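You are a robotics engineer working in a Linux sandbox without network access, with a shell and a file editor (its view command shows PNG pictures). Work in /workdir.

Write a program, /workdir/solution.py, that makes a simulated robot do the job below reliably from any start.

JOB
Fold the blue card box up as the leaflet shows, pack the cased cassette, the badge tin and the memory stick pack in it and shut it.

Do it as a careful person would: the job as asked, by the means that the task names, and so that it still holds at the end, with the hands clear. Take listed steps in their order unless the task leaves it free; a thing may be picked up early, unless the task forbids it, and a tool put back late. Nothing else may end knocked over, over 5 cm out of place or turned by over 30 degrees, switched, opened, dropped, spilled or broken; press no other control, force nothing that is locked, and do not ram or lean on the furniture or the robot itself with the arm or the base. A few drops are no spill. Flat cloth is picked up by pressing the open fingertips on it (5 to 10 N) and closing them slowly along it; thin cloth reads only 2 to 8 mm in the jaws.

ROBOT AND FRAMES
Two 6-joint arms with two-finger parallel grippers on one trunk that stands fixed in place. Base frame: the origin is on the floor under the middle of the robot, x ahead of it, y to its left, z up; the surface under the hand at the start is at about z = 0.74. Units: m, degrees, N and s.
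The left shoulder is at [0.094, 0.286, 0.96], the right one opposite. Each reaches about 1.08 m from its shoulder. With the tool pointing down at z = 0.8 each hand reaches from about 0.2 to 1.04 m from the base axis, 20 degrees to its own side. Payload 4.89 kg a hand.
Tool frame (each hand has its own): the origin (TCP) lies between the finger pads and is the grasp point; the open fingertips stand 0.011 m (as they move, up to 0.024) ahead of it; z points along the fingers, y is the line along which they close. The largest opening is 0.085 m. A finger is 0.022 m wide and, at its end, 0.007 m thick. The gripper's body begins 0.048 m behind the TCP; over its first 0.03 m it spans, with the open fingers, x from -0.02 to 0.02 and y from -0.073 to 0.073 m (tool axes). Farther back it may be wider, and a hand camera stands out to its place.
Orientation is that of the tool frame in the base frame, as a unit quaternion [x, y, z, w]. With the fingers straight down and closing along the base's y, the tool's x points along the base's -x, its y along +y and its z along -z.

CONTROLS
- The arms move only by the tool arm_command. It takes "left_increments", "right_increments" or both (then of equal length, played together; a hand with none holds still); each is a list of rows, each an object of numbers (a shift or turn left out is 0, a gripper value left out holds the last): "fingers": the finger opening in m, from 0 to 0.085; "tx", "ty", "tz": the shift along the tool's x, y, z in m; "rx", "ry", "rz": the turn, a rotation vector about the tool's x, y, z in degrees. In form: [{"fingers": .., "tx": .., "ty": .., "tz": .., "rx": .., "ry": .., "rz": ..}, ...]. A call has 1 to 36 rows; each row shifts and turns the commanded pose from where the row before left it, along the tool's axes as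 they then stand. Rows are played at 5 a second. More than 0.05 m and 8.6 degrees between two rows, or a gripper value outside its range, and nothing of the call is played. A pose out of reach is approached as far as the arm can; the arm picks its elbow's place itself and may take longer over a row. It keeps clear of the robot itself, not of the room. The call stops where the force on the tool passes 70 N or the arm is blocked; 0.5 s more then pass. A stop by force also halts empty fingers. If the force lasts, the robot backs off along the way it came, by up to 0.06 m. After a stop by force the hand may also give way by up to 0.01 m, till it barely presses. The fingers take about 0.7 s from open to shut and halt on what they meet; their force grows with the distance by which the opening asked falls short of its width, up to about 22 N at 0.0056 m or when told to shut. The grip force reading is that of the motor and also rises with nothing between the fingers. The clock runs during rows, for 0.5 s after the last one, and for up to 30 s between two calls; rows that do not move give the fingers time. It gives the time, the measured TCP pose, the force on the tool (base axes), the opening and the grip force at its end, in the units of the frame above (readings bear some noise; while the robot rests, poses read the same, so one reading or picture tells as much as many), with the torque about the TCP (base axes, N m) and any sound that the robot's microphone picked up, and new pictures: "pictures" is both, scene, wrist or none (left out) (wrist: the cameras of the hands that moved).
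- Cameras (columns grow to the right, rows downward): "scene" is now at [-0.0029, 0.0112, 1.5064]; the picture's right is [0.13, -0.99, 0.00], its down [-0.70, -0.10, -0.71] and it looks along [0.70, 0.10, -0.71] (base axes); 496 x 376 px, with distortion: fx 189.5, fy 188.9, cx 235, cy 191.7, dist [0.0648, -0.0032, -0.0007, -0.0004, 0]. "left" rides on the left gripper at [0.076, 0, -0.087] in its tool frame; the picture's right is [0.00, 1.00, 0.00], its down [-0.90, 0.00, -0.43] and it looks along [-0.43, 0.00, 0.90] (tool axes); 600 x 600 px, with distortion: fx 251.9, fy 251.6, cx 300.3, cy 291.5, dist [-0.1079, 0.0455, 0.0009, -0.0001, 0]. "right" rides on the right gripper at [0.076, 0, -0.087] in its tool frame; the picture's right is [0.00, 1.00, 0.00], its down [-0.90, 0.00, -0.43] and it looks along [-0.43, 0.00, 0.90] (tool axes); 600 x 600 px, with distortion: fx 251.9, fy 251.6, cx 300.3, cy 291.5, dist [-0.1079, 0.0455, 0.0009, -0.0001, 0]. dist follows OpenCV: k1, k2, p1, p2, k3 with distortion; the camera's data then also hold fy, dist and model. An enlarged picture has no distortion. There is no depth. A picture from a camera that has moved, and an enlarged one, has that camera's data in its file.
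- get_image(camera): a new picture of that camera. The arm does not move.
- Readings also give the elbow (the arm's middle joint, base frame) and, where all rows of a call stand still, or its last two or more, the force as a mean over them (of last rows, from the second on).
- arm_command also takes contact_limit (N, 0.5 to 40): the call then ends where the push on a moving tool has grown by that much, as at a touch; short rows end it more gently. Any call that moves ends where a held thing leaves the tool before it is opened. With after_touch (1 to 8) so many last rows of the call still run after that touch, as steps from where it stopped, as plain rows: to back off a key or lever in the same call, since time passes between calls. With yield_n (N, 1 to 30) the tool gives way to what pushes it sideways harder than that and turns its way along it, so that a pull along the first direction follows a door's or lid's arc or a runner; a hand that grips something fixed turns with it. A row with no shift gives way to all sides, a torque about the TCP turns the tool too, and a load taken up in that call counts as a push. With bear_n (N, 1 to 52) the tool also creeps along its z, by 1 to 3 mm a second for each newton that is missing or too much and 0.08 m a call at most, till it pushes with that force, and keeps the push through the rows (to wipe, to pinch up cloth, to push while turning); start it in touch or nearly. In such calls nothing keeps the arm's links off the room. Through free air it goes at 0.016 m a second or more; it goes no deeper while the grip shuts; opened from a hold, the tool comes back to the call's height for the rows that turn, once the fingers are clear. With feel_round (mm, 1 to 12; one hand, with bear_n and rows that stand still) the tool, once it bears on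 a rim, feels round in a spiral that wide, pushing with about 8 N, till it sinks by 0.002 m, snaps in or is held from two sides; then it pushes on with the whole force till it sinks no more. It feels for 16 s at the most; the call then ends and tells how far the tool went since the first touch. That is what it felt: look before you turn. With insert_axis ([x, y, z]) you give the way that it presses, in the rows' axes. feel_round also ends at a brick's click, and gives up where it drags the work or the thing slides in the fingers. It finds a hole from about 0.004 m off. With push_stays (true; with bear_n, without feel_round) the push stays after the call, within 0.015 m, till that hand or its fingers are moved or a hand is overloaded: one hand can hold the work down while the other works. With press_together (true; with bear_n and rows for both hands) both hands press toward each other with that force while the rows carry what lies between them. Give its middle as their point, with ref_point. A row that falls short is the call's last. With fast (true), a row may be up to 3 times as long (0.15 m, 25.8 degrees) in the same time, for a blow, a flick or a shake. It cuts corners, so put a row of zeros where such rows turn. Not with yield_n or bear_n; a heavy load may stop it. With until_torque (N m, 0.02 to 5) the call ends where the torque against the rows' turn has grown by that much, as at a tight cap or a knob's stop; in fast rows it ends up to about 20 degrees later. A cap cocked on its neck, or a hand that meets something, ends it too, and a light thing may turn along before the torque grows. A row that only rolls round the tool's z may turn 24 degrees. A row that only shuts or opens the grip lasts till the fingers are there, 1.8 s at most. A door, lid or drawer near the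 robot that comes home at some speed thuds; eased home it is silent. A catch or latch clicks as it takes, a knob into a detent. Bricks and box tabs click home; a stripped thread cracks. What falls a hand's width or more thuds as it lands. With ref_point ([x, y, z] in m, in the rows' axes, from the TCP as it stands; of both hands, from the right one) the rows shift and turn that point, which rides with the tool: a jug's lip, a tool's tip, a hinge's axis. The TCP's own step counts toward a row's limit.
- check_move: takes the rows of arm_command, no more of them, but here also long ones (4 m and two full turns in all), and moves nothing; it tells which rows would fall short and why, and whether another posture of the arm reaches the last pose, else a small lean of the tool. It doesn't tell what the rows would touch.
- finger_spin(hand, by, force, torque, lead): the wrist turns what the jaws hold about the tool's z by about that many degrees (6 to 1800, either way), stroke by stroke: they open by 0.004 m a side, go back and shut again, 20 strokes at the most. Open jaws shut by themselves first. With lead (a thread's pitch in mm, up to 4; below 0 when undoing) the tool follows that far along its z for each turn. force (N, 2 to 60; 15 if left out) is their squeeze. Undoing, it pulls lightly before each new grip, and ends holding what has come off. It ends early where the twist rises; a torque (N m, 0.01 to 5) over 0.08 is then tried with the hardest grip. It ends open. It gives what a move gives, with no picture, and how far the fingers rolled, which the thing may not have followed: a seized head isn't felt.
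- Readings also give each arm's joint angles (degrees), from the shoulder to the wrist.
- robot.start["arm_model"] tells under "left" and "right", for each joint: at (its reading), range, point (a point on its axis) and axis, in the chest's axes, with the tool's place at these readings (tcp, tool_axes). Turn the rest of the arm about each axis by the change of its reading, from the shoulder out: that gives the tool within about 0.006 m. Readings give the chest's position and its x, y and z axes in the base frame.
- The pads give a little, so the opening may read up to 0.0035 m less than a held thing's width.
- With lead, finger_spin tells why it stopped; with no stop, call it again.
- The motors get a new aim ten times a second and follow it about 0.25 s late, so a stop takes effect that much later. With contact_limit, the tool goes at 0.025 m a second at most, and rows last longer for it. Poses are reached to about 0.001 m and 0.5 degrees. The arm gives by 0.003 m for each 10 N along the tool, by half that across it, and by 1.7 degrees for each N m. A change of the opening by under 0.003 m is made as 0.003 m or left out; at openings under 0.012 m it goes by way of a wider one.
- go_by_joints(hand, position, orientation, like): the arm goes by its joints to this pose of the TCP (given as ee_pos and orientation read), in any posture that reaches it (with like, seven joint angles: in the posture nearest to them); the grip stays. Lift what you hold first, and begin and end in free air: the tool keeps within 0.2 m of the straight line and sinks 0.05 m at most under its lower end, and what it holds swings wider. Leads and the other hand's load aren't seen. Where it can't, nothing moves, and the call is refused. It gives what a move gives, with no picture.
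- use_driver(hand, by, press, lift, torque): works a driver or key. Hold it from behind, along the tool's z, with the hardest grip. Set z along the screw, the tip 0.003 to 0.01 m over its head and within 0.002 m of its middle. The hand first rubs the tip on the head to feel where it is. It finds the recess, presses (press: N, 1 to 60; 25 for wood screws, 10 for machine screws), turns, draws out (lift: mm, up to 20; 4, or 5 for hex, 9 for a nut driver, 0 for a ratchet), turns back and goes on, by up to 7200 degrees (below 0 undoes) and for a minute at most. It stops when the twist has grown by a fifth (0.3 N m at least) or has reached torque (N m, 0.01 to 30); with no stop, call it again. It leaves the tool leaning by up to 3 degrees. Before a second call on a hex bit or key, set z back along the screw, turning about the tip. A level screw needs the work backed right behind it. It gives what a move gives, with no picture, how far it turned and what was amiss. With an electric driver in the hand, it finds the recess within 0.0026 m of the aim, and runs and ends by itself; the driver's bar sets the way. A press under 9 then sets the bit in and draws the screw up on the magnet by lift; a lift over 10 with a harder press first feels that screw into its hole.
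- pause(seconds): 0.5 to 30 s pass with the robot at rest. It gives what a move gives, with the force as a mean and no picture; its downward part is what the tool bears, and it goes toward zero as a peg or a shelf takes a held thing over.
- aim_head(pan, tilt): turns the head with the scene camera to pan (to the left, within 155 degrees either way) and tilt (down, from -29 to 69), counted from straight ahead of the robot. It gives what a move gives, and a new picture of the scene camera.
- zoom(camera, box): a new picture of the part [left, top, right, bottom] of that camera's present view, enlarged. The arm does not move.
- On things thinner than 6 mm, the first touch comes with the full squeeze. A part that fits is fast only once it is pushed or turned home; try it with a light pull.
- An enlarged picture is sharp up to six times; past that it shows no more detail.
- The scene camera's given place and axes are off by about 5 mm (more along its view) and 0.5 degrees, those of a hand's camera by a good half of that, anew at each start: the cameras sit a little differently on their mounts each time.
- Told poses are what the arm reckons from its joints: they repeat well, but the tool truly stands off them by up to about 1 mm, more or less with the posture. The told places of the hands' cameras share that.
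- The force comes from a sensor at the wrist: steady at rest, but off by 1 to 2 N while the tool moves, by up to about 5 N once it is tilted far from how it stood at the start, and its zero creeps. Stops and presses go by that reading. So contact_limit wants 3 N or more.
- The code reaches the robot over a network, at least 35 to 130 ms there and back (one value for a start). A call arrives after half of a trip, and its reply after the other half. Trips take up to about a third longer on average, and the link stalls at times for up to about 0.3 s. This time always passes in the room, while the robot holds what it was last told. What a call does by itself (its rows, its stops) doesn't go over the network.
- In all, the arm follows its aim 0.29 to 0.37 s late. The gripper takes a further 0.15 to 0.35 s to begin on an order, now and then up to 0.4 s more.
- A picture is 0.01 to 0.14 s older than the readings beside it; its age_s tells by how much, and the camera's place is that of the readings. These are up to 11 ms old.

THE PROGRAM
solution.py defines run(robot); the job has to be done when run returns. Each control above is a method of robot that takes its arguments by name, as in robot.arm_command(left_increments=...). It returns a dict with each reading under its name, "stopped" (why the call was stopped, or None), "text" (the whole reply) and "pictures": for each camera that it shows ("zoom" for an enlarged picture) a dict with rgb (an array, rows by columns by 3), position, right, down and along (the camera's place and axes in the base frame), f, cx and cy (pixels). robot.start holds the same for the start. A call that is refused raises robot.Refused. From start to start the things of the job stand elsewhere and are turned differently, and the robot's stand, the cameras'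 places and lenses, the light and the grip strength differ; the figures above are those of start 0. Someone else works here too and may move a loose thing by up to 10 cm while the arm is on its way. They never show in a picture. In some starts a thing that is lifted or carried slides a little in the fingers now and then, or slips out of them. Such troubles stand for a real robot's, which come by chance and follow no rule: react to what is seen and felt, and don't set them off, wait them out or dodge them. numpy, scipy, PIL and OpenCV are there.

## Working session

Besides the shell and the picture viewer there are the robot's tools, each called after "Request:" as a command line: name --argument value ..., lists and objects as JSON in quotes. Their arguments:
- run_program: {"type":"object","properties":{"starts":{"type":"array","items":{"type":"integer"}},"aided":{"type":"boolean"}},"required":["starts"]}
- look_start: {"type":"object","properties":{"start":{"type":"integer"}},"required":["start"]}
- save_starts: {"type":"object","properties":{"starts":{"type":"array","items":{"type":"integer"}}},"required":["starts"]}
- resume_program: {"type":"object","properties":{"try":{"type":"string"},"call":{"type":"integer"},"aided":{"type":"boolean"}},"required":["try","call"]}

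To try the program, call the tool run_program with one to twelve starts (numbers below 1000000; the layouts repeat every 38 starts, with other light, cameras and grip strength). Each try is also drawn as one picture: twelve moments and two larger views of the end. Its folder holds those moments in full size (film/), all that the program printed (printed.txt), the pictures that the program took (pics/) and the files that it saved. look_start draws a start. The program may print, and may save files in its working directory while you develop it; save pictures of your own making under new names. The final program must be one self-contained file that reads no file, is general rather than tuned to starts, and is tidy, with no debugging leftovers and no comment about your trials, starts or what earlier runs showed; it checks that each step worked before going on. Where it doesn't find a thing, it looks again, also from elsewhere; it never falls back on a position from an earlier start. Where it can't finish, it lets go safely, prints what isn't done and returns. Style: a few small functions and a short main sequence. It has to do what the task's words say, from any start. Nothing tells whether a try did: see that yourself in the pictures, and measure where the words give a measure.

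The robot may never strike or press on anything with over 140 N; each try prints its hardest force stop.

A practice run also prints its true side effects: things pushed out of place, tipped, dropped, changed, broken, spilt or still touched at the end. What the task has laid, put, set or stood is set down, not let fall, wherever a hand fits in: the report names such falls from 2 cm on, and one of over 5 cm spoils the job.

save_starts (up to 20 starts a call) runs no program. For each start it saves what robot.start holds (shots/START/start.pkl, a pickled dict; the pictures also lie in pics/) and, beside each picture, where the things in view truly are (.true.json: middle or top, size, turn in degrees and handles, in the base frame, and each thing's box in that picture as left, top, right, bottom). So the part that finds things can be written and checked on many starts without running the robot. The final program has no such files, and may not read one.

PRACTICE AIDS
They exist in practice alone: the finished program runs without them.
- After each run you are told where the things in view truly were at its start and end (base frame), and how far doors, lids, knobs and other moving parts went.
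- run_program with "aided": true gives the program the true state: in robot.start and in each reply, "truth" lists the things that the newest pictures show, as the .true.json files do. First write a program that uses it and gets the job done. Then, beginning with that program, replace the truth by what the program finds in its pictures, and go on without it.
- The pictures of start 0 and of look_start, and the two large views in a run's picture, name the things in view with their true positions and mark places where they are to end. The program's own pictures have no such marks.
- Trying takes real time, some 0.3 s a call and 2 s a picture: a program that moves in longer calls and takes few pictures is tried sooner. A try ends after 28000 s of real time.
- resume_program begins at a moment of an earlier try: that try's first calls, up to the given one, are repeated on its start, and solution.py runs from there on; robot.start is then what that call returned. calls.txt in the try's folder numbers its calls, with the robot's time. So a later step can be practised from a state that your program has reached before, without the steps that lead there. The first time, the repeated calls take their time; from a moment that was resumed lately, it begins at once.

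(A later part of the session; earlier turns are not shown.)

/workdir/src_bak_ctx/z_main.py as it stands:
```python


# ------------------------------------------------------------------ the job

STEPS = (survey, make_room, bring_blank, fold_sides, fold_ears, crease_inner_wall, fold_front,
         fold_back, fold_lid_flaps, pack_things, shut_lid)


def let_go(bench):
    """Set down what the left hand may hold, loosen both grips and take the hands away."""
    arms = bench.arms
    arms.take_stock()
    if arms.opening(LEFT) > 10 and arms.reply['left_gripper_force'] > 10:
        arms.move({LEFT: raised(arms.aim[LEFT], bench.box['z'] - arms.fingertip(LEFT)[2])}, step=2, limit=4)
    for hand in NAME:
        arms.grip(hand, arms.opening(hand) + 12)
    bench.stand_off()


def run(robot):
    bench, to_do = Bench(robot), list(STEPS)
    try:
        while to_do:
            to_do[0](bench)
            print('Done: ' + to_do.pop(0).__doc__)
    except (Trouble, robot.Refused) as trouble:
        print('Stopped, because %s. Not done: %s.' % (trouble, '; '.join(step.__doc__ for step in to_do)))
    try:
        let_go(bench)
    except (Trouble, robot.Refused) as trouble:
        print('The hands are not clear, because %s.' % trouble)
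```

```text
truly, at the start (base frame, m): blue card box middle [0.717, -0.166, 0.741], turned -137.0 degrees; cased cassette middle [0.808, 0.086, 0.775], turned -30.0 degrees; blue card box inside top [0.718, -0.168, 0.743], turned -137.0 degrees; badge tin middle [0.56, 0.009, 0.749], turned 129.0 degrees; memory stick pack middle [0.709, 0.093, 0.748], turned 105.0 degrees; cover nut middle [0.704, 0.39, 0.855], turned -90.0 degrees; tape echo mix knob middle [0.65, 0.306, 0.778], turned to 135.0 degrees (shut 0.0, open 270.0); head cover middle [0.704, 0.39, 0.827], turned -90.0 degrees; tape echo repeat knob middle [0.65, 0.348, 0.778], turned to 135.0 degrees (shut 0.0, open 270.0); blue card box right front ear middle [0.56, -0.172, 0.741], turned to -0.0 degrees (shut 90.0, open 0.0); tape echo time knob middle [0.65, 0.39, 0.778], turned to 135.0 degrees (shut 0.0, open 270.0); blue card box right side middle [0.629, -0.247, 0.741], turned to 0.0 degrees (shut 90.0, open 0.0); tape echo middle [0.739, 0.39, 0.8], turned -90.0 degrees; blue card box front wall middle [0.649, -0.093, 0.741], turned to -0.0 degrees (shut 90.0, open 0.0); blue card box wall top middle [0.632, -0.074, 0.741], turned to -0.0 degrees (shut 90.0, open 0.0); blue card box inner wall middle [0.615, -0.056, 0.741], turned to 0.0 degrees (shut 90.0, open 0.0)
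truly, at the end (base frame, m): blue card box middle [0.576, -0.109, 0.741], turned -94.0 degrees; cased cassette middle [0.58, -0.15, 0.751], turned -4.0 degrees; blue card box inside top [0.577, -0.109, 0.743], turned -94.0 degrees; badge tin middle [0.615, -0.071, 0.752], turned 125.0 degrees; memory stick pack middle [0.552, -0.067, 0.751], turned 86.0 degrees
truly, parts that move: tape echo mix knob turns from 0 (shut) to 270 (open) degrees: 135 at the start, 135 to 135 on the way, 135 at the end; tape echo repeat knob turns from 0 (shut) to 270 (open) degrees: 135 at the start, 135 to 135 on the way, 135 at the end; blue card box right front ear turns from 90 (shut) to 0 (open) degrees: -0 at the start, -12.1 to 156 on the way, 89.6 at the end; tape echo time knob turns from 0 (shut) to 270 (open) degrees: 135 at the start, 135 to 135 on the way, 135 at the end; blue card box right side turns from 90 (shut) to 0 (open) degrees: 0 at the start, 0 to 140.2 on the way, 89.9 at the end; blue card box front wall turns from 90 (shut) to 0 (open) degrees: -0 at the start, -0.3 to 90.7 on the way, 89.3 at the end; blue card box wall top turns from 90 (shut) to 0 (open) degrees: -0 at the start, -0 to 91.1 on the way, 89 at the end; blue card box inner wall turns from 90 (shut) to 0 (open) degrees: 0 at the start, 0 to 151.7 on the way, 90.1 at the end
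Done: find the blank and the table
Done: get the blank clear of the shirt
Done: move the things to pack out of the way
Done: lay the blank square before the robot
Done: fold the side walls up
Done: turn the four ears in
Done: crease the inner wall so that it will roll in
Done: fold the front wall up and roll it over until its tabs click home
Done: crease the back wall by tipping the tray over it
Done: fold the lid's wings and flap, and stand the tray on its floor again
Done: pack the cassette, the tin and the memory stick pack
Done: shut the lid with its wings and flap inside

start 22: the program ran to its end; ended at 704 s after 383 calls; force stops 1, the hardest at 70 N; side effects: set box on the floor; merch tee was pushed out of place; picture: runs/103_start22/film.png
truly, at the start (base frame, m): blue card box middle [0.59, -0.187, 0.742], turned -140.0 degrees; cased cassette middle [0.691, 0.06, 0.775], turned 18.0 degrees; blue card box inside top [0.591, -0.188, 0.744], turned -140.0 degrees; badge tin middle [0.462, 0.175, 0.749], turned 89.0 degrees; memory stick pack middle [0.57, 0.089, 0.748], turned -94.0 degrees; cover nut middle [0.654, 0.39, 0.855], turned -90.0 degrees; tape echo mix knob middle [0.6, 0.306, 0.778], turned to 135.0 degrees (shut 0.0, open 270.0); head cover middle [0.654, 0.39, 0.827], turned -90.0 degrees; blue card box right side middle [0.498, -0.263, 0.743], turned to -0.0 degrees (shut 90.0, open 0.0); tape echo repeat knob middle [0.6, 0.348, 0.778], turned to 135.0 degrees (shut 0.0, open 270.0); blue card box right front ear middle [0.433, -0.184, 0.743], turned to -0.0 degrees (shut 90.0, open 0.0); blue card box front wall middle [0.527, -0.11, 0.742], turned to 0.0 degrees (shut 90.0, open 0.0); blue card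 box right back ear middle [0.561, -0.338, 0.743], turned to -0.0 degrees (shut 90.0, open 0.0); blue card box wall top middle [0.51, -0.09, 0.742], turned to 0.0 degrees (shut 90.0, open 0.0); tape echo time knob middle [0.6, 0.39, 0.778], turned to 135.0 degrees (shut 0.0, open 270.0); blue card box back wall middle [0.653, -0.263, 0.743], turned to 0.2 degrees (shut 90.0, open 0.0)
truly, at the end (base frame, m): blue card box middle [0.605, -0.61, 0.003], turned 68.0 degrees; cased cassette middle [0.489, 0.4, 0.775], turned 0.0 degrees; blue card box inside top [0.604, -0.609, 0.004], turned 68.0 degrees; badge tin middle [0.491, 0.31, 0.749], turned 89.0 degrees; memory stick pack middle [0.491, 0.219, 0.748], turned 0.0 degrees; cover nut middle [0.654, 0.39, 0.855], turned -90.0 degrees; tape echo time knob middle [0.6, 0.39, 0.778], turned to 135.0 degrees (shut 0.0, open 270.0); cracked pinch roller middle [0.59, 0.58, 0.747], turned -90.0 degrees; head cover middle [0.654, 0.39, 0.827], turned -90.0 degrees; tape echo mix knob middle [0.6, 0.306, 0.778], turned to 135.0 degrees (shut 0.0, open 270.0)
truly, parts that move: tape echo mix knob turns from 0 (shut) to 270 (open) degrees: 135 at the start, 135 to 135 on the way, 135 at the end; blue card box right side turns from 90 (shut) to 0 (open) degrees: -0 at the start, -0 to 0.6 on the way, 0.2 at the end; tape echo repeat knob turns from 0 (shut) to 270 (open) degrees: 135 at the start, 135 to 135 on the way, 135 at the end; blue card box right front ear turns from 90 (shut) to 0 (open) degrees: -0 at the start, -0 to 0.9 on the way, 0.1 at the end; blue card box front wall turns from 90 (shut) to 0 (open) degrees: 0 at the start, -0.2 to 0.9 on the way, -0.2 at the end; blue card box right back ear turns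 from 90 (shut) to 0 (open) degrees: -0 at the start, -0 to 0.5 on the way, 0.1 at the end; blue card box wall top turns from 90 (shut) to 0 (open) degrees: 0 at the start, 0 to 0.7 on the way, 0.7 at the end; tape echo time knob turns from 0 (shut) to 270 (open) degrees: 135 at the start, 135 to 135 on the way, 135 at the end
Done: find the blank and the table
Looking again, because an arm was stopped: stopped in row 3 (right hand): the force on the tool passed its limit at 70 N (the readings are from after the stop); the commanded pose is now the measured one.
Stopped, because the box is not to be seen in the shape that it should have. Not done: get the blank clear of the shirt; move the things to pack out of the way; lay the blank square before the robot; fold the side walls up; turn the four ears in; crease the inner wall so that it will roll in; fold the front wall up and roll it over until its tabs click home; crease the back wall by tipping the tray over it; fold the lid's wings and flap, and stand the tray on its floor again; pack the cassette, the tin and the memory stick pack; shut the lid with its wings and flap inside.

start 23: the program ran to its end; ended at 1161 s after 571 calls; force stops 0; side effects: none; picture: runs/103_start23/film.png
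truly, at the start (base frame, m): blue card box middle [0.642, -0.202, 0.742], turned -136.0 degrees; cased cassette middle [0.632, 0.083, 0.775], turned -25.0 degrees; blue card box inside top [0.643, -0.204, 0.744], turned -136.0 degrees; badge tin middle [0.699, 0.199, 0.749], turned -57.0 degrees; memory stick pack middle [0.502, 0.044, 0.748], turned -57.0 degrees; cover nut middle [0.654, 0.39, 0.855], turned -90.0 degrees; head cover middle [0.654, 0.39, 0.827], turned -90.0 degrees; tape echo mix knob middle [0.6, 0.306, 0.778], turned to 135.0 degrees (shut 0.0, open 270.0); tape echo repeat knob middle [0.6, 0.348, 0.778], turned to 135.0 degrees (shut 0.0, open 270.0); tape echo time knob middle [0.6, 0.39, 0.778], turned to 135.0 degrees (shut 0.0, open 270.0); tape echo middle [0.689, 0.39, 0.8], turned -90.0 degrees; blue card box right back ear middle [0.624, -0.356, 0.743], turned to -0.4 degrees (shut 90.0, open 0.0); blue card box back wall middle [0.71, -0.274, 0.742], turned to 0.3 degrees (shut 90.0, open 0.0); blue card box right side middle [0.556, -0.285, 0.743], turned to -0.0 degrees (shut 90.0, open 0.0); blue card box right lid wing middle [0.698, -0.42, 0.744], turned to 0.0 degrees (shut 90.0, open 0.0); blue card box lid middle [0.775, -0.342, 0.743], turned to 0.2 degrees (shut 90.0, open 0.0)
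truly, at the end (base frame, m): blue card box middle [0.573, -0.113, 0.741], turned -95.0 degrees; cased cassette middle [0.575, -0.154, 0.751], turned -5.0 degrees; blue card box inside top [0.574, -0.113, 0.743], turned -95.0 degrees; badge tin middle [0.614, -0.075, 0.752], turned -62.0 degrees; memory stick pack middle [0.551, -0.071, 0.751], turned -95.0 degrees; cover nut middle [0.654, 0.39, 0.855], turned -90.0 degrees; tape echo time knob middle [0.6, 0.39, 0.778], turned to 135.0 degrees (shut 0.0, open 270.0); cracked pinch roller middle [0.59, 0.58, 0.747], turned -90.0 degrees; head cover middle [0.654, 0.39, 0.827], turned -90.0 degrees; tape echo repeat knob middle [0.6, 0.348, 0.778], turned to 135.0 degrees (shut 0.0, open 270.0); tape echo mix knob middle [0.6, 0.306, 0.778], turned to 135.0 degrees (shut 0.0, open 270.0)
truly, parts that move: tape echo mix knob turns from 0 (shut) to 270 (open) degrees: 135 at the start, 135 to 135 on the way, 135 at the end; tape echo repeat knob turns from 0 (shut) to 270 (open) degrees: 135 at the start, 135 to 135 on the way, 135 at the end; tape echo time knob turns from 0 (shut) to 270 (open) degrees: 135 at the start, 135 to 135 on the way, 135 at the end; blue card box right back ear turns from 90 (shut) to 0 (open) degrees: -0.4 at the start, -26.8 to 156.2 on the way, 90.5 at the end; blue card box back wall turns from 90 (shut) to 0 (open) degrees: 0.3 at the start, -0.8 to 90.6 on the way, 90.5 at the end; blue card box right side turns from 90 (shut) to 0 (open) degrees: -0 at the start, -0 to 145.6 on the way, 89.7 at the end; blue card box right lid wing turns from 90 (shut) to 0 (open) degrees: 0 at the start, 0 to 108.1 on the way, 87.6 at the end; blue card box lid turns from 90 (shut) to 0 (open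) degrees: 0.2 at the start, -0.6 to 91.6 on the way, 91.6 at the end
Done: find the blank and the table
Done: get the blank clear of the shirt
Done: move the things to pack out of the way
Done: lay the blank square before the robot
Done: fold the side walls up
Done: turn the four ears in
Done: crease the inner wall so that it will roll in
Done: fold the front wall up and roll it over until its tabs click home
Done: crease the back wall by tipping the tray over it
Done: fold the lid's wings and flap, and stand the tray on its floor again
Done: pack the cassette, the tin and the memory stick pack
Done: shut the lid with its wings and flap inside

start 24: the program ran to its end; ended at 1505 s after 747 calls; force stops 0; side effects: none; picture: runs/103_start24/film.png
truly, at the start (base frame, m): blue card box middle [0.601, -0.173, 0.742], turned 166.0 degrees; cased cassette middle [0.765, 0.04, 0.775], turned -10.0 degrees; blue card box inside top [0.6, -0.175, 0.744], turned 166.0 degrees; badge tin middle [0.608, 0.078, 0.749], turned 154.0 degrees; memory stick pack middle [0.499, 0.144, 0.748], turned -23.0 degrees; tape echo mix knob middle [0.6, 0.306, 0.778], turned to 135.0 degrees (shut 0.0, open 270.0); tape echo repeat knob middle [0.6, 0.348, 0.778], turned to 135.0 degrees (shut 0.0, open 270.0); cover nut middle [0.654, 0.39, 0.855], turned -90.0 degrees; head cover middle [0.654, 0.39, 0.827], turned -90.0 degrees; tape echo time knob middle [0.6, 0.39, 0.778], turned to 135.0 degrees (shut 0.0, open 270.0); blue card box back wall middle [0.577, -0.27, 0.742], turned to 0.3 degrees (shut 90.0, open 0.0); blue card box lid middle [0.554, -0.361, 0.743], turned to -0.0 degrees (shut 90.0, open 0.0); blue card box left back ear middle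 [0.692, -0.298, 0.743], turned to -0.0 degrees (shut 90.0, open 0.0); blue card box left lid wing middle [0.659, -0.39, 0.744], turned to 0.0 degrees (shut 90.0, open 0.0); blue card box right back ear middle [0.461, -0.241, 0.742], turned to -0.0 degrees (shut 90.0, open 0.0); tape echo middle [0.689, 0.39, 0.8], turned -90.0 degrees
truly, at the end (base frame, m): blue card box middle [0.573, -0.105, 0.741], turned -93.0 degrees; cased cassette middle [0.579, -0.151, 0.751], turned -3.0 degrees; blue card box inside top [0.574, -0.105, 0.743], turned -93.0 degrees; badge tin middle [0.611, -0.066, 0.752], turned 155.0 degrees; memory stick pack middle [0.549, -0.063, 0.751], turned -94.0 degrees; cover nut middle [0.654, 0.39, 0.855], turned -90.0 degrees; cracked pinch roller middle [0.59, 0.58, 0.747], turned -90.0 degrees; head cover middle [0.654, 0.39, 0.827], turned -90.0 degrees; tape echo mix knob middle [0.6, 0.306, 0.778], turned to 135.0 degrees (shut 0.0, open 270.0)
truly, parts that move: tape echo mix knob turns from 0 (shut) to 270 (open) degrees: 135 at the start, 135 to 135 on the way, 135 at the end; tape echo repeat knob turns from 0 (shut) to 270 (open) degrees: 135 at the start, 135 to 135 on the way, 135 at the end; tape echo time knob turns from 0 (shut) to 270 (open) degrees: 135 at the start, 135 to 135 on the way, 135 at the end; blue card box back wall turns from 90 (shut) to 0 (open) degrees: 0.3 at the start, -0.8 to 90.5 on the way, 90.5 at the end; blue card box lid turns from 90 (shut) to 0 (open) degrees: -0 at the start, -0.9 to 90.8 on the way, 90.8 at the end; blue card box left back ear turns from 90 (shut) to 0 (open) degrees: -0 at the start, -14.8 to 154.8 on the way, 90 at the end; blue card box left lid wing turns from 90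 (shut) to 0 (open) degrees: 0 at the start, 0 to 105.5 on the way, 87.5 at the end; blue card box right back ear turns from 90 (shut) to 0 (open) degrees: -0 at the start, -21.2 to 155 on the way, 90 at the end
Done: find the blank and the table
Done: get the blank clear of the shirt
Done: move the things to pack out of the way
Done: lay the blank square before the robot
Done: fold the side walls up
Done: turn the four ears in
Done: crease the inner wall so that it will roll in
Done: fold the front wall up and roll it over until its tabs click home
Done: crease the back wall by tipping the tray over it
Done: fold the lid's wings and flap, and stand the tray on its floor again
Done: pack the cassette, the tin and the memory stick pack
Done: shut the lid with its wings and flap inside

start 25: the program ran to its end; ended at 1080 s after 499 calls; force stops 0; side effects: none; picture: runs/103_start25/film.png
truly, at the start (base frame, m): blue card box middle [0.608, -0.174, 0.741], turned -113.0 degrees; cased cassette middle [0.71, 0.022, 0.775], turned -16.0 degrees; blue card box inside top [0.609, -0.175, 0.743], turned -113.0 degrees; badge tin middle [0.53, 0.11, 0.749], turned -104.0 degrees; memory stick pack middle [0.69, 0.176, 0.748], turned 101.0 degrees; blue card box right back ear middle [0.653, -0.322, 0.741], turned to 0.0 degrees (shut 90.0, open 0.0); blue card box right side middle [0.562, -0.284, 0.741], turned to 0.0 degrees (shut 90.0, open 0.0); blue card box right lid wing middle [0.747, -0.35, 0.741], turned to 0.0 degrees (shut 90.0, open 0.0); teal t-shirt middle [0.675, -0.508, 0.766], its own corners (two of the hem, then the upper outer ends) [[0.62, -0.531, 0.746], [0.646, -0.484, 0.742], [0.684, -0.541, 0.741], [0.674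, -0.362, 0.747]], the middle of its top edge [0.715, -0.47, 0.742], 20% lying open; blue card box back wall middle [0.699, -0.213, 0.741], turned to -0.0 degrees (shut 90.0, open 0.0); cover nut middle [0.654, 0.39, 0.855], turned -90.0 degrees; tape echo mix knob middle [0.6, 0.306, 0.778], turned to 135.0 degrees (shut 0.0, open 270.0); blue card box lid middle [0.786, -0.249, 0.741], turned to 0.0 degrees (shut 90.0, open 0.0); blue card box right front ear middle [0.468, -0.245, 0.741], turned to -0.0 degrees (shut 90.0, open 0.0); head cover middle [0.654, 0.39, 0.827], turned -90.0 degrees; tape echo repeat knob middle [0.6, 0.348, 0.778], turned to 135.0 degrees (shut 0.0, open 270.0)
truly, at the end (base frame, m): blue card box middle [0.572, -0.11, 0.741], turned -93.0 degrees; cased cassette middle [0.578, -0.151, 0.751], turned -3.0 degrees; blue card box inside top [0.574, -0.11, 0.743], turned -93.0 degrees; badge tin middle [0.611, -0.07, 0.752], turned -107.0 degrees; memory stick pack middle [0.549, -0.067, 0.751], turned 86.0 degrees; cover nut middle [0.654, 0.39, 0.855], turned -90.0 degrees; tape echo time knob middle [0.6, 0.39, 0.778], turned to 135.0 degrees (shut 0.0, open 270.0); cracked pinch roller middle [0.59, 0.58, 0.747], turned -90.0 degrees; head cover middle [0.654, 0.39, 0.827], turned -90.0 degrees; tape echo repeat knob middle [0.6, 0.348, 0.778], turned to 135.0 degrees (shut 0.0, open 270.0); tape echo mix knob middle [0.6, 0.306, 0.778], turned to 135.0 degrees (shut 0.0, open 270.0)
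truly, parts that move: blue card box right back ear turns from 90 (shut) to 0 (open) degrees: 0 at the start, -25.7 to 155.7 on the way, 90.1 at the end; blue card box right side turns from 90 (shut) to 0 (open) degrees: 0 at the start, 0 to 145.2 on the way, 89.9 at the end; blue card box right lid wing turns from 90 (shut) to 0 (open) degrees: 0 at the start, 0 to 107.5 on the way, 87.6 at the end; blue card box back wall turns from 90 (shut) to 0 (open) degrees: -0 at the start, -0.8 to 90.6 on the way, 90.5 at the end; tape echo mix knob turns from 0 (shut) to 270 (open) degrees: 135 at the start, 135 to 135 on the way, 135 at the end; blue card box lid turns from 90 (shut) to 0 (open) degrees: 0 at the start, -0.5 to 91.4 on the way, 91.4 at the end; blue card box right front ear turns from 90 (shut) to 0 (open) degrees: -0 at the start, -25.7 to 153.5 on the way, 89.6 at the end; tape echo repeat knob turns from 0 (shut) to 270 (open) degrees: 135 at the start, 135 to 135 on the way, 135 at the end
Done: find the blank and the table
Done: get the blank clear of the shirt
Done: move the things to pack out of the way
Done: lay the blank square before the robot
Done: fold the side walls up
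Done: turn the four ears in
Done: crease the inner wall so that it will roll in
Done: fold the front wall up and roll it over until its tabs click home
Done: crease the back wall by tipping the tray over it
Done: fold the lid's wings and flap, and stand the tray on its floor again
Done: pack the cassette, the tin and the memory stick pack
Done: shut the lid with its wings and flap inside

start 26: the program ran to its end; ended at 1400 s after 677 calls; force stops 0; side effects: none; picture: runs/103_start26/film.png
truly, at the start (base frame, m): blue card box middle [0.651, -0.175, 0.742], turned -166.0 degrees; cased cassette middle [0.782, 0.047, 0.775], turned -21.0 degrees; blue card box inside top [0.652, -0.176, 0.743], turned -166.0 degrees; badge tin middle [0.493, 0.106, 0.749], turned -6.0 degrees; memory stick pack middle [0.609, 0.102, 0.748], turned -91.0 degrees; cover nut middle [0.654, 0.34, 0.855], turned -90.0 degrees; head cover middle [0.654, 0.34, 0.827], turned -90.0 degrees; tape echo mix knob middle [0.6, 0.256, 0.778], turned to 135.0 degrees (shut 0.0, open 270.0); tape echo repeat knob middle [0.6, 0.298, 0.778], turned to 135.0 degrees (shut 0.0, open 270.0); tape echo middle [0.689, 0.34, 0.8], turned -90.0 degrees; tape echo time knob middle [0.6, 0.34, 0.778], turned to 135.0 degrees (shut 0.0, open 270.0); blue card box right back ear middle [0.56, -0.3, 0.742], turned to 0.0 degrees (shut 90.0, open 0.0); blue card box right side middle [0.536, -0.204, 0.742], turned to -0.0 degrees (shut 90.0, open 0.0); blue card box inner wall middle [0.614, -0.029, 0.741], turned to -0.0 degrees (shut 90.0, open 0.0); blue card box back wall middle [0.676, -0.271, 0.742], turned to 0.4 degrees (shut 90.0, open 0.0); blue card box right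 lid wing middle [0.594, -0.392, 0.743], turned to -0.0 degrees (shut 90.0, open 0.0)
truly, at the end (base frame, m): blue card box middle [0.575, -0.105, 0.741], turned -94.0 degrees; cased cassette middle [0.58, -0.147, 0.751], turned -3.0 degrees; blue card box inside top [0.577, -0.106, 0.743], turned -94.0 degrees; badge tin middle [0.613, -0.068, 0.752], turned -11.0 degrees; memory stick pack middle [0.551, -0.061, 0.751], turned -94.0 degrees; cracked pinch roller middle [0.59, 0.53, 0.747], turned -90.0 degrees; cover nut middle [0.654, 0.34, 0.855], turned -90.0 degrees; tape echo time knob middle [0.6, 0.34, 0.778], turned to 135.0 degrees (shut 0.0, open 270.0); head cover middle [0.654, 0.34, 0.827], turned -90.0 degrees
truly, parts that move: tape echo mix knob turns from 0 (shut) to 270 (open) degrees: 135 at the start, 135 to 135 on the way, 135 at the end; tape echo repeat knob turns from 0 (shut) to 270 (open) degrees: 135 at the start, 135 to 135 on the way, 135 at the end; tape echo time knob turns from 0 (shut) to 270 (open) degrees: 135 at the start, 135 to 135 on the way, 135 at the end; blue card box right back ear turns from 90 (shut) to 0 (open) degrees: 0 at the start, -20.1 to 155.2 on the way, 90.1 at the end; blue card box right side turns from 90 (shut) to 0 (open) degrees: -0 at the start, -0 to 143.2 on the way, 89.7 at the end; blue card box inner wall turns from 90 (shut) to 0 (open) degrees: -0 at the start, -0 to 148.7 on the way, 89.6 at the end; blue card box back wall turns from 90 (shut) to 0 (open) degrees: 0.4 at the start, -0.9 to 90.6 on the way, 90.5 at the end; blue card box right lid wing turns from 90 (shut) to 0 (open) degrees: -0 at the start, -0 to 107.3 on the way, 87.6 at the end
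Done: find the blank and the table
Done: get the blank clear of the shirt
Done: move the things to pack out of the way
Done: lay the blank square before the robot
Done: fold the side walls up
Done: turn the four ears in
Done: crease the inner wall so that it will roll in
Done: fold the front wall up and roll it over until its tabs click home
Done: crease the back wall by tipping the tray over it
Done: fold the lid's wings and flap, and stand the tray on its floor again
Done: pack the cassette, the tin and the memory stick pack
Done: shut the lid with its wings and flap inside

start 27: the program ran to its end; ended at 1282 s after 651 calls; force stops 0; side effects: none; picture: runs/103_start27/film.png
truly, at the start (base frame, m): blue card box middle [0.671, -0.154, 0.741], turned 86.0 degrees; cased cassette middle [0.723, 0.111, 0.775], turned -5.0 degrees; blue card box inside top [0.67, -0.154, 0.743], turned 86.0 degrees; badge tin middle [0.558, 0.09, 0.749], turned 164.0 degrees; memory stick pack middle [0.677, 0.186, 0.748], turned 148.0 degrees; tape echo mix knob middle [0.65, 0.356, 0.778], turned to 135.0 degrees (shut 0.0, open 270.0); cover nut middle [0.704, 0.44, 0.855], turned -90.0 degrees; tape echo repeat knob middle [0.65, 0.398, 0.778], turned to 135.0 degrees (shut 0.0, open 270.0); head cover middle [0.704, 0.44, 0.827], turned -90.0 degrees; blue card box left back ear middle [0.565, -0.266, 0.741], turned to 0.0 degrees (shut 90.0, open 0.0); blue card box back wall middle [0.572, -0.148, 0.741], turned to -0.0 degrees (shut 90.0, open 0.0); blue card box left side middle [0.664, -0.273, 0.741], turned to 0.0 degrees (shut 90.0, open 0.0); tape echo time knob middle [0.65, 0.44, 0.778], turned to 135.0 degrees (shut 0.0, open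 270.0); blue card box left lid wing middle [0.468, -0.25, 0.741], turned to 0.0 degrees (shut 90.0, open 0.0); blue card box lid middle [0.478, -0.142, 0.741], turned to -0.0 degrees (shut 90.0, open 0.0); blue card box front wall middle [0.77, -0.161, 0.741], turned to -0.0 degrees (shut 90.0, open 0.0)
truly, at the end (base frame, m): blue card box middle [0.574, -0.113, 0.741], turned -95.0 degrees; cased cassette middle [0.574, -0.154, 0.751], turned -5.0 degrees; blue card box inside top [0.575, -0.113, 0.743], turned -95.0 degrees; badge tin middle [0.613, -0.074, 0.752], turned 160.0 degrees; memory stick pack middle [0.551, -0.067, 0.751], turned 85.0 degrees
truly, parts that move: tape echo mix knob turns from 0 (shut) to 270 (open) degrees: 135 at the start, 135 to 135 on the way, 135 at the end; tape echo repeat knob turns from 0 (shut) to 270 (open) degrees: 135 at the start, 135 to 135 on the way, 135 at the end; blue card box left back ear turns from 90 (shut) to 0 (open) degrees: 0 at the start, -14.1 to 156.8 on the way, 90.6 at the end; blue card box back wall turns from 90 (shut) to 0 (open) degrees: -0 at the start, -0.6 to 90.5 on the way, 90.5 at the end; blue card box left side turns from 90 (shut) to 0 (open) degrees: 0 at the start, 0 to 141.2 on the way, 89.3 at the end; tape echo time knob turns from 0 (shut) to 270 (open) degrees: 135 at the start, 135 to 135 on the way, 135 at the end; blue card box left lid wing turns from 90 (shut) to 0 (open) degrees: 0 at the start, 0 to 107 on the way, 87.5 at the end; blue card box lid turns from 90 (shut) to 0 (open) degrees: -0 at the start, -0.4 to 91.3 on the way, 91.3 at the end
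Done: find the blank and the table
Done: get the blank clear of the shirt
Done: move the things to pack out of the way
Done: lay the blank square before the robot
Done: fold the side walls up
Done: turn the four ears in
Done: crease the inner wall so that it will roll in
Done: fold the front wall up and roll it over until its tabs click home
Done: crease the back wall by tipping the tray over it
Done: fold the lid's wings and flap, and stand the tray on its floor again
Done: pack the cassette, the tin and the memory stick pack
Done: shut the lid with its wings and flap inside

start 28: the program ran to its end; ended at 1471 s after 680 calls; force stops 0; side effects: none; picture: runs/103_start28/film.png
truly, at the start (base frame, m): blue card box middle [0.614, -0.155, 0.742], turned 164.0 degrees; cased cassette middle [0.692, 0.12, 0.775], turned 34.0 degrees; blue card box inside top [0.614, -0.157, 0.743], turned 164.0 degrees; badge tin middle [0.465, 0.021, 0.749], turned 8.0 degrees; memory stick pack middle [0.534, 0.136, 0.748], turned 136.0 degrees; cover nut middle [0.654, 0.39, 0.855], turned -90.0 degrees; head cover middle [0.654, 0.39, 0.827], turned -90.0 degrees; tape echo middle [0.689, 0.39, 0.8], turned -90.0 degrees; tape echo repeat knob middle [0.6, 0.348, 0.778], turned to 135.0 degrees (shut 0.0, open 270.0); tape echo mix knob middle [0.6, 0.306, 0.778], turned to 135.0 degrees (shut 0.0, open 270.0); tape echo time knob middle [0.6, 0.39, 0.778], turned to 135.0 degrees (shut 0.0, open 270.0); blue card box lid middle [0.56, -0.341, 0.743], turned to 0.2 degrees (shut 90.0, open 0.0); blue card box back wall middle [0.586, -0.251, 0.742], turned to 0.4 degrees (shut 90.0, open 0.0); blue card box left lid wing middle [0.664,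 -0.374, 0.743], turned to -0.0 degrees (shut 90.0, open 0.0); blue card box left back ear middle [0.701, -0.283, 0.742], turned to -0.0 degrees (shut 90.0, open 0.0); blue card box lid flap middle [0.535, -0.427, 0.744], turned to -0.0 degrees (shut 90.0, open 0.0)
truly, at the end (base frame, m): blue card box middle [0.572, -0.112, 0.741], turned -94.0 degrees; cased cassette middle [0.574, -0.151, 0.751], turned -3.0 degrees; blue card box inside top [0.574, -0.112, 0.743], turned -94.0 degrees; badge tin middle [0.611, -0.074, 0.752], turned 6.0 degrees; memory stick pack middle [0.549, -0.069, 0.751], turned 87.0 degrees; cover nut middle [0.654, 0.39, 0.855], turned -90.0 degrees; tape echo time knob middle [0.6, 0.39, 0.778], turned to 135.0 degrees (shut 0.0, open 270.0); cracked pinch roller middle [0.59, 0.58, 0.747], turned -90.0 degrees; head cover middle [0.654, 0.39, 0.827], turned -90.0 degrees; tape echo repeat knob middle [0.6, 0.348, 0.778], turned to 135.0 degrees (shut 0.0, open 270.0); tape echo mix knob middle [0.6, 0.306, 0.778], turned to 135.0 degrees (shut 0.0, open 270.0)
truly, parts that move: tape echo repeat knob turns from 0 (shut) to 270 (open) degrees: 135 at the start, 135 to 135 on the way, 135 at the end; tape echo mix knob turns from 0 (shut) to 270 (open) degrees: 135 at the start, 135 to 135 on the way, 135 at the end; tape echo time knob turns from 0 (shut) to 270 (open) degrees: 135 at the start, 135 to 135 on the way, 135 at the end; blue card box lid turns from 90 (shut) to 0 (open) degrees: 0.2 at the start, -2.6 to 91 on the way, 91 at the end; blue card box back wall turns from 90 (shut) to 0 (open) degrees: 0.4 at the start, -1.1 to 90.6 on the way, 90.5 at the end; blue card box left lid wing turns from 90 (shut) to 0 (open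) degrees: -0 at the start, -0.4 to 105.4 on the way, 87.5 at the end; blue card box left back ear turns from 90 (shut) to 0 (open) degrees: -0 at the start, -18 to 156.7 on the way, 91 at the end; blue card box lid flap turns from 90 (shut) to 0 (open) degrees: -0 at the start, -4.3 to 138.8 on the way, 89.4 at the end
Done: find the blank and the table
Done: get the blank clear of the shirt
Done: move the things to pack out of the way
Done: lay the blank square before the robot
Done: fold the side walls up
Done: turn the four ears in
Done: crease the inner wall so that it will roll in
Done: fold the front wall up and roll it over until its tabs click home
Done: crease the back wall by tipping the tray over it
Done: fold the lid's wings and flap, and stand the tray on its floor again
Done: pack the cassette, the tin and the memory stick pack
Done: shut the lid with its wings and flap inside

start 29: the program ran to its end; ended at 1483 s after 694 calls; force stops 0; side effects: none; picture: runs/103_start29/film.png
truly, at the start (base frame, m): blue card box middle [0.729, -0.186, 0.741], turned 167.0 degrees; cased cassette middle [0.764, 0.032, 0.775], turned -28.0 degrees; blue card box inside top [0.729, -0.187, 0.743], turned 167.0 degrees; badge tin middle [0.642, 0.142, 0.749], turned 141.0 degrees; memory stick pack middle [0.562, 0.016, 0.748], turned -86.0 degrees; blue card box lid middle [0.686, -0.374, 0.743], turned to 0.5 degrees (shut 90.0, open 0.0); blue card box back wall middle [0.707, -0.283, 0.742], turned to 0.3 degrees (shut 90.0, open 0.0); blue card box right lid wing middle [0.579, -0.353, 0.743], turned to -0.0 degrees (shut 90.0, open 0.0); blue card box left lid wing middle [0.792, -0.401, 0.743], turned to -0.0 degrees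 (shut 90.0, open 0.0); blue card box lid flap middle [0.666, -0.462, 0.744], turned to 0.0 degrees (shut 90.0, open 0.0); blue card box right back ear middle [0.591, -0.256, 0.741], turned to 0.0 degrees (shut 90.0, open 0.0); blue card box left back ear middle [0.823, -0.308, 0.742], turned to 0.0 degrees (shut 90.0, open 0.0); teal t-shirt middle [0.725, -0.558, 0.767], its own corners (two of the hem, then the upper outer ends) [[0.67, -0.581, 0.746], [0.696, -0.534, 0.742], [0.734, -0.591, 0.741], [0.722, -0.411, 0.748]], the middle of its top edge [0.765, -0.52, 0.742], 20% lying open; blue card box right side middle [0.613, -0.159, 0.741], turned to 0.0 degrees (shut 90.0, open 0.0); blue card box left side middle [0.845, -0.212, 0.741], turned to 0.0 degrees (shut 90.0, open 0.0); tape echo mix knob middle [0.65, 0.256, 0.778], turned to 135.0 degrees (shut 0.0, open 270.0)
truly, at the end (base frame, m): blue card box middle [0.572, -0.112, 0.741], turned -94.0 degrees; cased cassette middle [0.577, -0.153, 0.751], turned -3.0 degrees; blue card box inside top [0.573, -0.112, 0.743], turned -94.0 degrees; badge tin middle [0.611, -0.074, 0.752], turned 138.0 degrees; memory stick pack middle [0.549, -0.069, 0.751], turned -93.0 degrees
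truly, parts that move: blue card box lid turns from 90 (shut) to 0 (open) degrees: 0.5 at the start, -3.3 to 91.1 on the way, 91.1 at the end; blue card box back wall turns from 90 (shut) to 0 (open) degrees: 0.3 at the start, -0.5 to 90.5 on the way, 90.5 at the end; blue card box right lid wing turns from 90 (shut) to 0 (open) degrees: -0 at the start, -0 to 105.2 on the way, 87.6 at the end; blue card box left lid wing turns from 90 (shut) to 0 (open) degrees: -0 at the start, -0 to 106.8 on the way, 87.5 at the end; blue card box lid flap turns from 90 (shut) to 0 (open) degrees: 0 at the start, 0 to 133.4 on the way, 89.3 at the end; blue card box right back ear turns from 90 (shut) to 0 (open) degrees: 0 at the start, -21.2 to 155.8 on the way, 90 at the end; blue card box left back ear turns from 90 (shut) to 0 (open) degrees: 0 at the start, -17.9 to 155 on the way, 90 at the end; blue card box right side turns from 90 (shut) to 0 (open) degrees: 0 at the start, 0 to 143.6 on the way, 89.6 at the end
Done: find the blank and the table
Done: get the blank clear of the shirt
Done: move the things to pack out of the way
Done: lay the blank square before the robot
Done: fold the side walls up
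Done: turn the four ears in
Done: crease the inner wall so that it will roll in
Done: fold the front wall up and roll it over until its tabs click home
Done: crease the back wall by tipping the tray over it
Done: fold the lid's wings and flap, and stand the tray on its floor again
Done: pack the cassette, the tin and the memory stick pack
Done: shut the lid with its wings and flap inside
```

```bash
cd /workdir; ls runs | tail -15; ls runs/103_start22; cat runs/103_start22/printed.txt; diff solution.py dev/tidy_103.py && echo same
```

```text
102_start127
102_start129
102_start131
103_start162
103_start165
103_start20
103_start21
103_start22
103_start23
103_start24
103_start25
103_start26
103_start27
103_start28
103_start29
calls.txt
film
film.png
pics
printed.txt
solution.py
Done: find the blank and the table
Looking again, because an arm was stopped: stopped in row 3 (right hand): the force on the tool passed its limit at 70 N (the readings are from after the stop); the commanded pose is now the measured one.
Stopped, because the box is not to be seen in the shape that it should have. Not done: get the blank clear of the shirt; move the things to pack out of the way; lay the blank square before the robot; fold the side walls up; turn the four ears in; crease the inner wall so that it will roll in; fold the front wall up and roll it over until its tabs click home; crease the back wall by tipping the tray over it; fold the lid's wings and flap, and stand the tray on its floor again; pack the cassette, the tin and the memory stick pack; shut the lid with its wings and flap inside.
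same
```

```bash
cd /workdir; cat src/f_tshirt.py; cat src/z_main.py
```

```text
# ------------------------------------------------------------------ a shirt that has caught on the blank

def shirt_points(bench, reach):
    """Points of the table, 3 mm apart, where the shirt shows within this reach of the blank."""
    corners = np.vstack(panel_corners(bench.box))
    view = bench.close_up([corners], reach)
    xs, ys = (np.arange(max(low - reach, least), high + reach, 3) for low, high, least
              in zip(corners.min(0), corners.max(0), (bench.edge, -1000)))
    teal = np.uint8(view.top_view(view.teal(), xs, ys, bench.box['z']) > 0.5)
    _, labels = cv2.connectedComponents(cv2.morphologyEx(teal, cv2.MORPH_OPEN, np.ones((3, 3))))
    largest = labels == 1 + np.bincount(labels.ravel(), minlength=2)[1:].argmax()
    return np.array([bench.spot(xs[i], ys[j]) for i, j in np.argwhere(largest)]).reshape(-1, 3)


def on_blank(bench, points, margin):
    return np.any([within(name, bench.frame.local(points), margin) for name in PANELS], 0)


def peeling_places(bench, cloth):
    """Where to hold the blank down, on bare card close to the cloth, and where to take the cloth beside it."""
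    caught = cloth[on_blank(bench, cloth, 9)].mean(0)
    rim = sorted(cloth[~on_blank(bench, cloth, 12)], key=lambda point: np.linalg.norm(point - caught))[:30]
    pinch = min(rim, key=lambda point: np.linalg.norm(point - np.mean(rim, 0)), default=caught)
    holds = [(bench.frame.point(u, v), abs(u)) for u in range(-60, 61, 5) for v in range(-145, 281, 5)]
    return min(holds, key=lambda hold: np.linalg.norm(hold[0] - pinch) + hold[1] / 2 + 1000 * (
        hold[0][1] < pinch[1] + 30 or np.linalg.norm(cloth - hold[0], axis=1).min() < 16))[0], pinch


def pinch_cloth(bench, place, lean):
    """Gather the cloth at a place in the right hand's jaws."""
    arms, frame = bench.arms, bench.square(*place[:2])

    def jaws(z, opening=None):
        return frame.tip(0, 0, z, attitude(90, lean, 0), opening, 0)

    arms.move({RIGHT: [jaws(160, 70), jaws(80)]})
    arms.move({RIGHT: jaws(-2)}, step=5, limit=14)
    arms.move({RIGHT: [jaws(5 - opening / 11, opening) for opening in range(60, -1, -10)]})
    arms.grip(RIGHT, 0)
    arms.move({RIGHT: jaws(20)}, step=5)


def peel(bench, hold, pinch):
    """Hold the blank down, lift the cloth off it and lay the cloth down farther away."""
    arms, frame, held = bench.arms, bench.square(*pinch[:2]), attitude(90, 25, 0)
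    hold = bench.square(*hold[:2]).tip(8, -3, CARD + 5, attitude(-90, 35, 200))
    pinch_cloth(bench, pinch, 15)
    arms.move({RIGHT: frame.tip(10, 0, 25, held)}, step=8)
    arms.move({LEFT: hold._replace(position=hold.position + [0, 70, 110])})
    arms.press(LEFT, hold, 35)
    for z in range(35, 170, 10):
        arms.move({RIGHT: frame.tip(0, 0, z, held)}, step=4)
        if np.linalg.norm(arms.force(RIGHT)) > 30 or np.linalg.norm(arms.force(LEFT)) > 60:
            break
    arms.move({RIGHT: [frame.tip(z / 10, 0, 0.6 * z, held), frame.tip(z / 3, 0, 20, held)]}, step=8, limit=20)
    arms.grip(RIGHT, 60)
    arms.lift(RIGHT, bench.box['z'] + HOVER)
    arms.move({LEFT: raised(hold, 8)}, step=3)


def return_shirt(bench, home):
    """Draw the shirt back until its middle is about where it was."""
    for _ in range(4):
        middle = shirt_points(bench, 400).mean(0)
        off = home - middle
        if np.linalg.norm(off) < 25:
            return
        pinch_cloth(bench, middle + 30 * unit(off), 0)
        bench.arms.move({RIGHT: Pose(bench.arms.aim[RIGHT].position + unit(off) * min(np.linalg.norm(off), 90))},
                        step=8, limit=15)
        bench.arms.grip(RIGHT, WIDE)
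        bench.stand_off()


def free_blank(bench):
    """get the blank clear of the shirt"""
    bench.stand_off()
    cloth = shirt_points(bench, 40)
    if not on_blank(bench, cloth, 9).any():
        return
    home = shirt_points(bench, 400).mean(0)
    away = unit(cloth[on_blank(bench, cloth, 9)].mean(0) - home)
    make_room(bench, 170)
    for attempt in range(12):
        hold, pinch = peeling_places(bench, cloth)
        short = np.linalg.norm(hold - shoulder(hold)) - 990
        if attempt == 0 or short > 0:
            shove(bench, drag, away * np.clip(1.3 * short + 20, 50, 110), 0)
        else:
            shove(bench, peel, hold, pinch)
        bench.stand_off()
        cloth = shirt_points(bench, 40)
        if not on_blank(bench, cloth, 9).any():
            break
    return_shirt(bench, home)
    if on_blank(bench, cloth, 9).any():
        raise Trouble('the shirt does not come off the blank')
    bench.look(*carried_by('lid')[1:])
    bench.stand_off()
    bench.find_limits()


# ------------------------------------------------------------------ the job

STEPS = (survey, free_blank, make_room, bring_blank, fold_sides, fold_ears, crease_inner_wall,
         fold_front, fold_back, fold_lid_flaps, pack_things, shut_lid)


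def let_go(bench):
    """Set down what the left hand may hold, loosen both grips and take the hands away."""
    arms = bench.arms
    arms.take_stock()
    if arms.opening(LEFT) > 10 and arms.reply['left_gripper_force'] > 10:
        arms.move({LEFT: raised(arms.aim[LEFT], bench.box['z'] - arms.fingertip(LEFT)[2])}, step=2, limit=4)
    for hand in NAME:
        arms.grip(hand, arms.opening(hand) + 12)
    bench.stand_off()


def run(robot):
    bench, to_do = Bench(robot), list(STEPS)
    try:
        while to_do:
            to_do[0](bench)
            print('Done: ' + to_do.pop(0).__doc__)
    except (Trouble, robot.Refused) as trouble:
        print('Stopped, because %s. Not done: %s.' % (trouble, '; '.join(step.__doc__ for step in to_do)))
    try:
        let_go(bench)
    except (Trouble, robot.Refused) as trouble:
        print('The hands are not clear, because %s.' % trouble)
```

```bash
cd /workdir; ls runs/103_start20/film runs/103_start20/pics | tail -30; python3 - <<'E'
from PIL import Image, ImageDraw
import glob
ims=[]
for s in [162,165]+list(range(20,30)):
    f=sorted(glob.glob(f'runs/103_start{s}/film/*'))
    print(s,f[-3:],Image.open(f[-1]).size)
E
```

```text
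708_left.json
708_left.png
720_zoom.json
720_zoom.png
722_left.json
722_left.png
725_left.json
725_left.png
736_zoom.json
736_zoom.png
738_left.json
738_left.png
740_left.json
740_left.png
751_zoom.json
751_zoom.png
753_left.json
753_left.png
755_left.json
755_left.png
757_left.json
757_left.png
759_left.json
759_left.png
761_zoom.json
761_zoom.png
795_zoom.json
795_zoom.png
796_zoom.json
796_zoom.png
162 ['runs/103_start162/film/09_948s.png', 'runs/103_start162/film/10_1169s.png', 'runs/103_start162/film/11_1352s.png'] (640, 400)
165 ['runs/103_start165/film/09_1099s.png', 'runs/103_start165/film/10_1284s.png', 'runs/103_start165/film/11_1509s.png'] (640, 400)
20 ['runs/103_start20/film/09_1070s.png', 'runs/103_start20/film/10_1251s.png', 'runs/103_start20/film/11_1488s.png'] (640, 400)
21 ['runs/103_start21/film/09_879s.png', 'runs/103_start21/film/10_1029s.png', 'runs/103_start21/film/11_1168s.png'] (640, 400)
22 ['runs/103_start22/film/09_646s.png', 'runs/103_start22/film/10_692s.png', 'runs/103_start22/film/11_704s.png'] (640, 400)
23 ['runs/103_start23/film/09_851s.png', 'runs/103_start23/film/10_997s.png', 'runs/103_start23/film/11_1161s.png'] (640, 400)
24 ['runs/103_start24/film/09_1096s.png', 'runs/103_start24/film/10_1282s.png', 'runs/103_start24/film/11_1505s.png'] (640, 400)
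25 ['runs/103_start25/film/09_808s.png', 'runs/103_start25/film/10_951s.png', 'runs/103_start25/film/11_1080s.png'] (640, 400)
26 ['runs/103_start26/film/09_992s.png', 'runs/103_start26/film/10_1221s.png', 'runs/103_start26/film/11_1400s.png'] (640, 400)
27 ['runs/103_start27/film/09_890s.png', 'runs/103_start27/film/10_1099s.png', 'runs/103_start27/film/11_1282s.png'] (640, 400)
28 ['runs/103_start28/film/09_1056s.png', 'runs/103_start28/film/10_1237s.png', 'runs/103_start28/film/11_1471s.png'] (640, 400)
29 ['runs/103_start29/film/09_1072s.png', 'runs/103_start29/film/10_1258s.png', 'runs/103_start29/film/11_1483s.png'] (640, 400)
```

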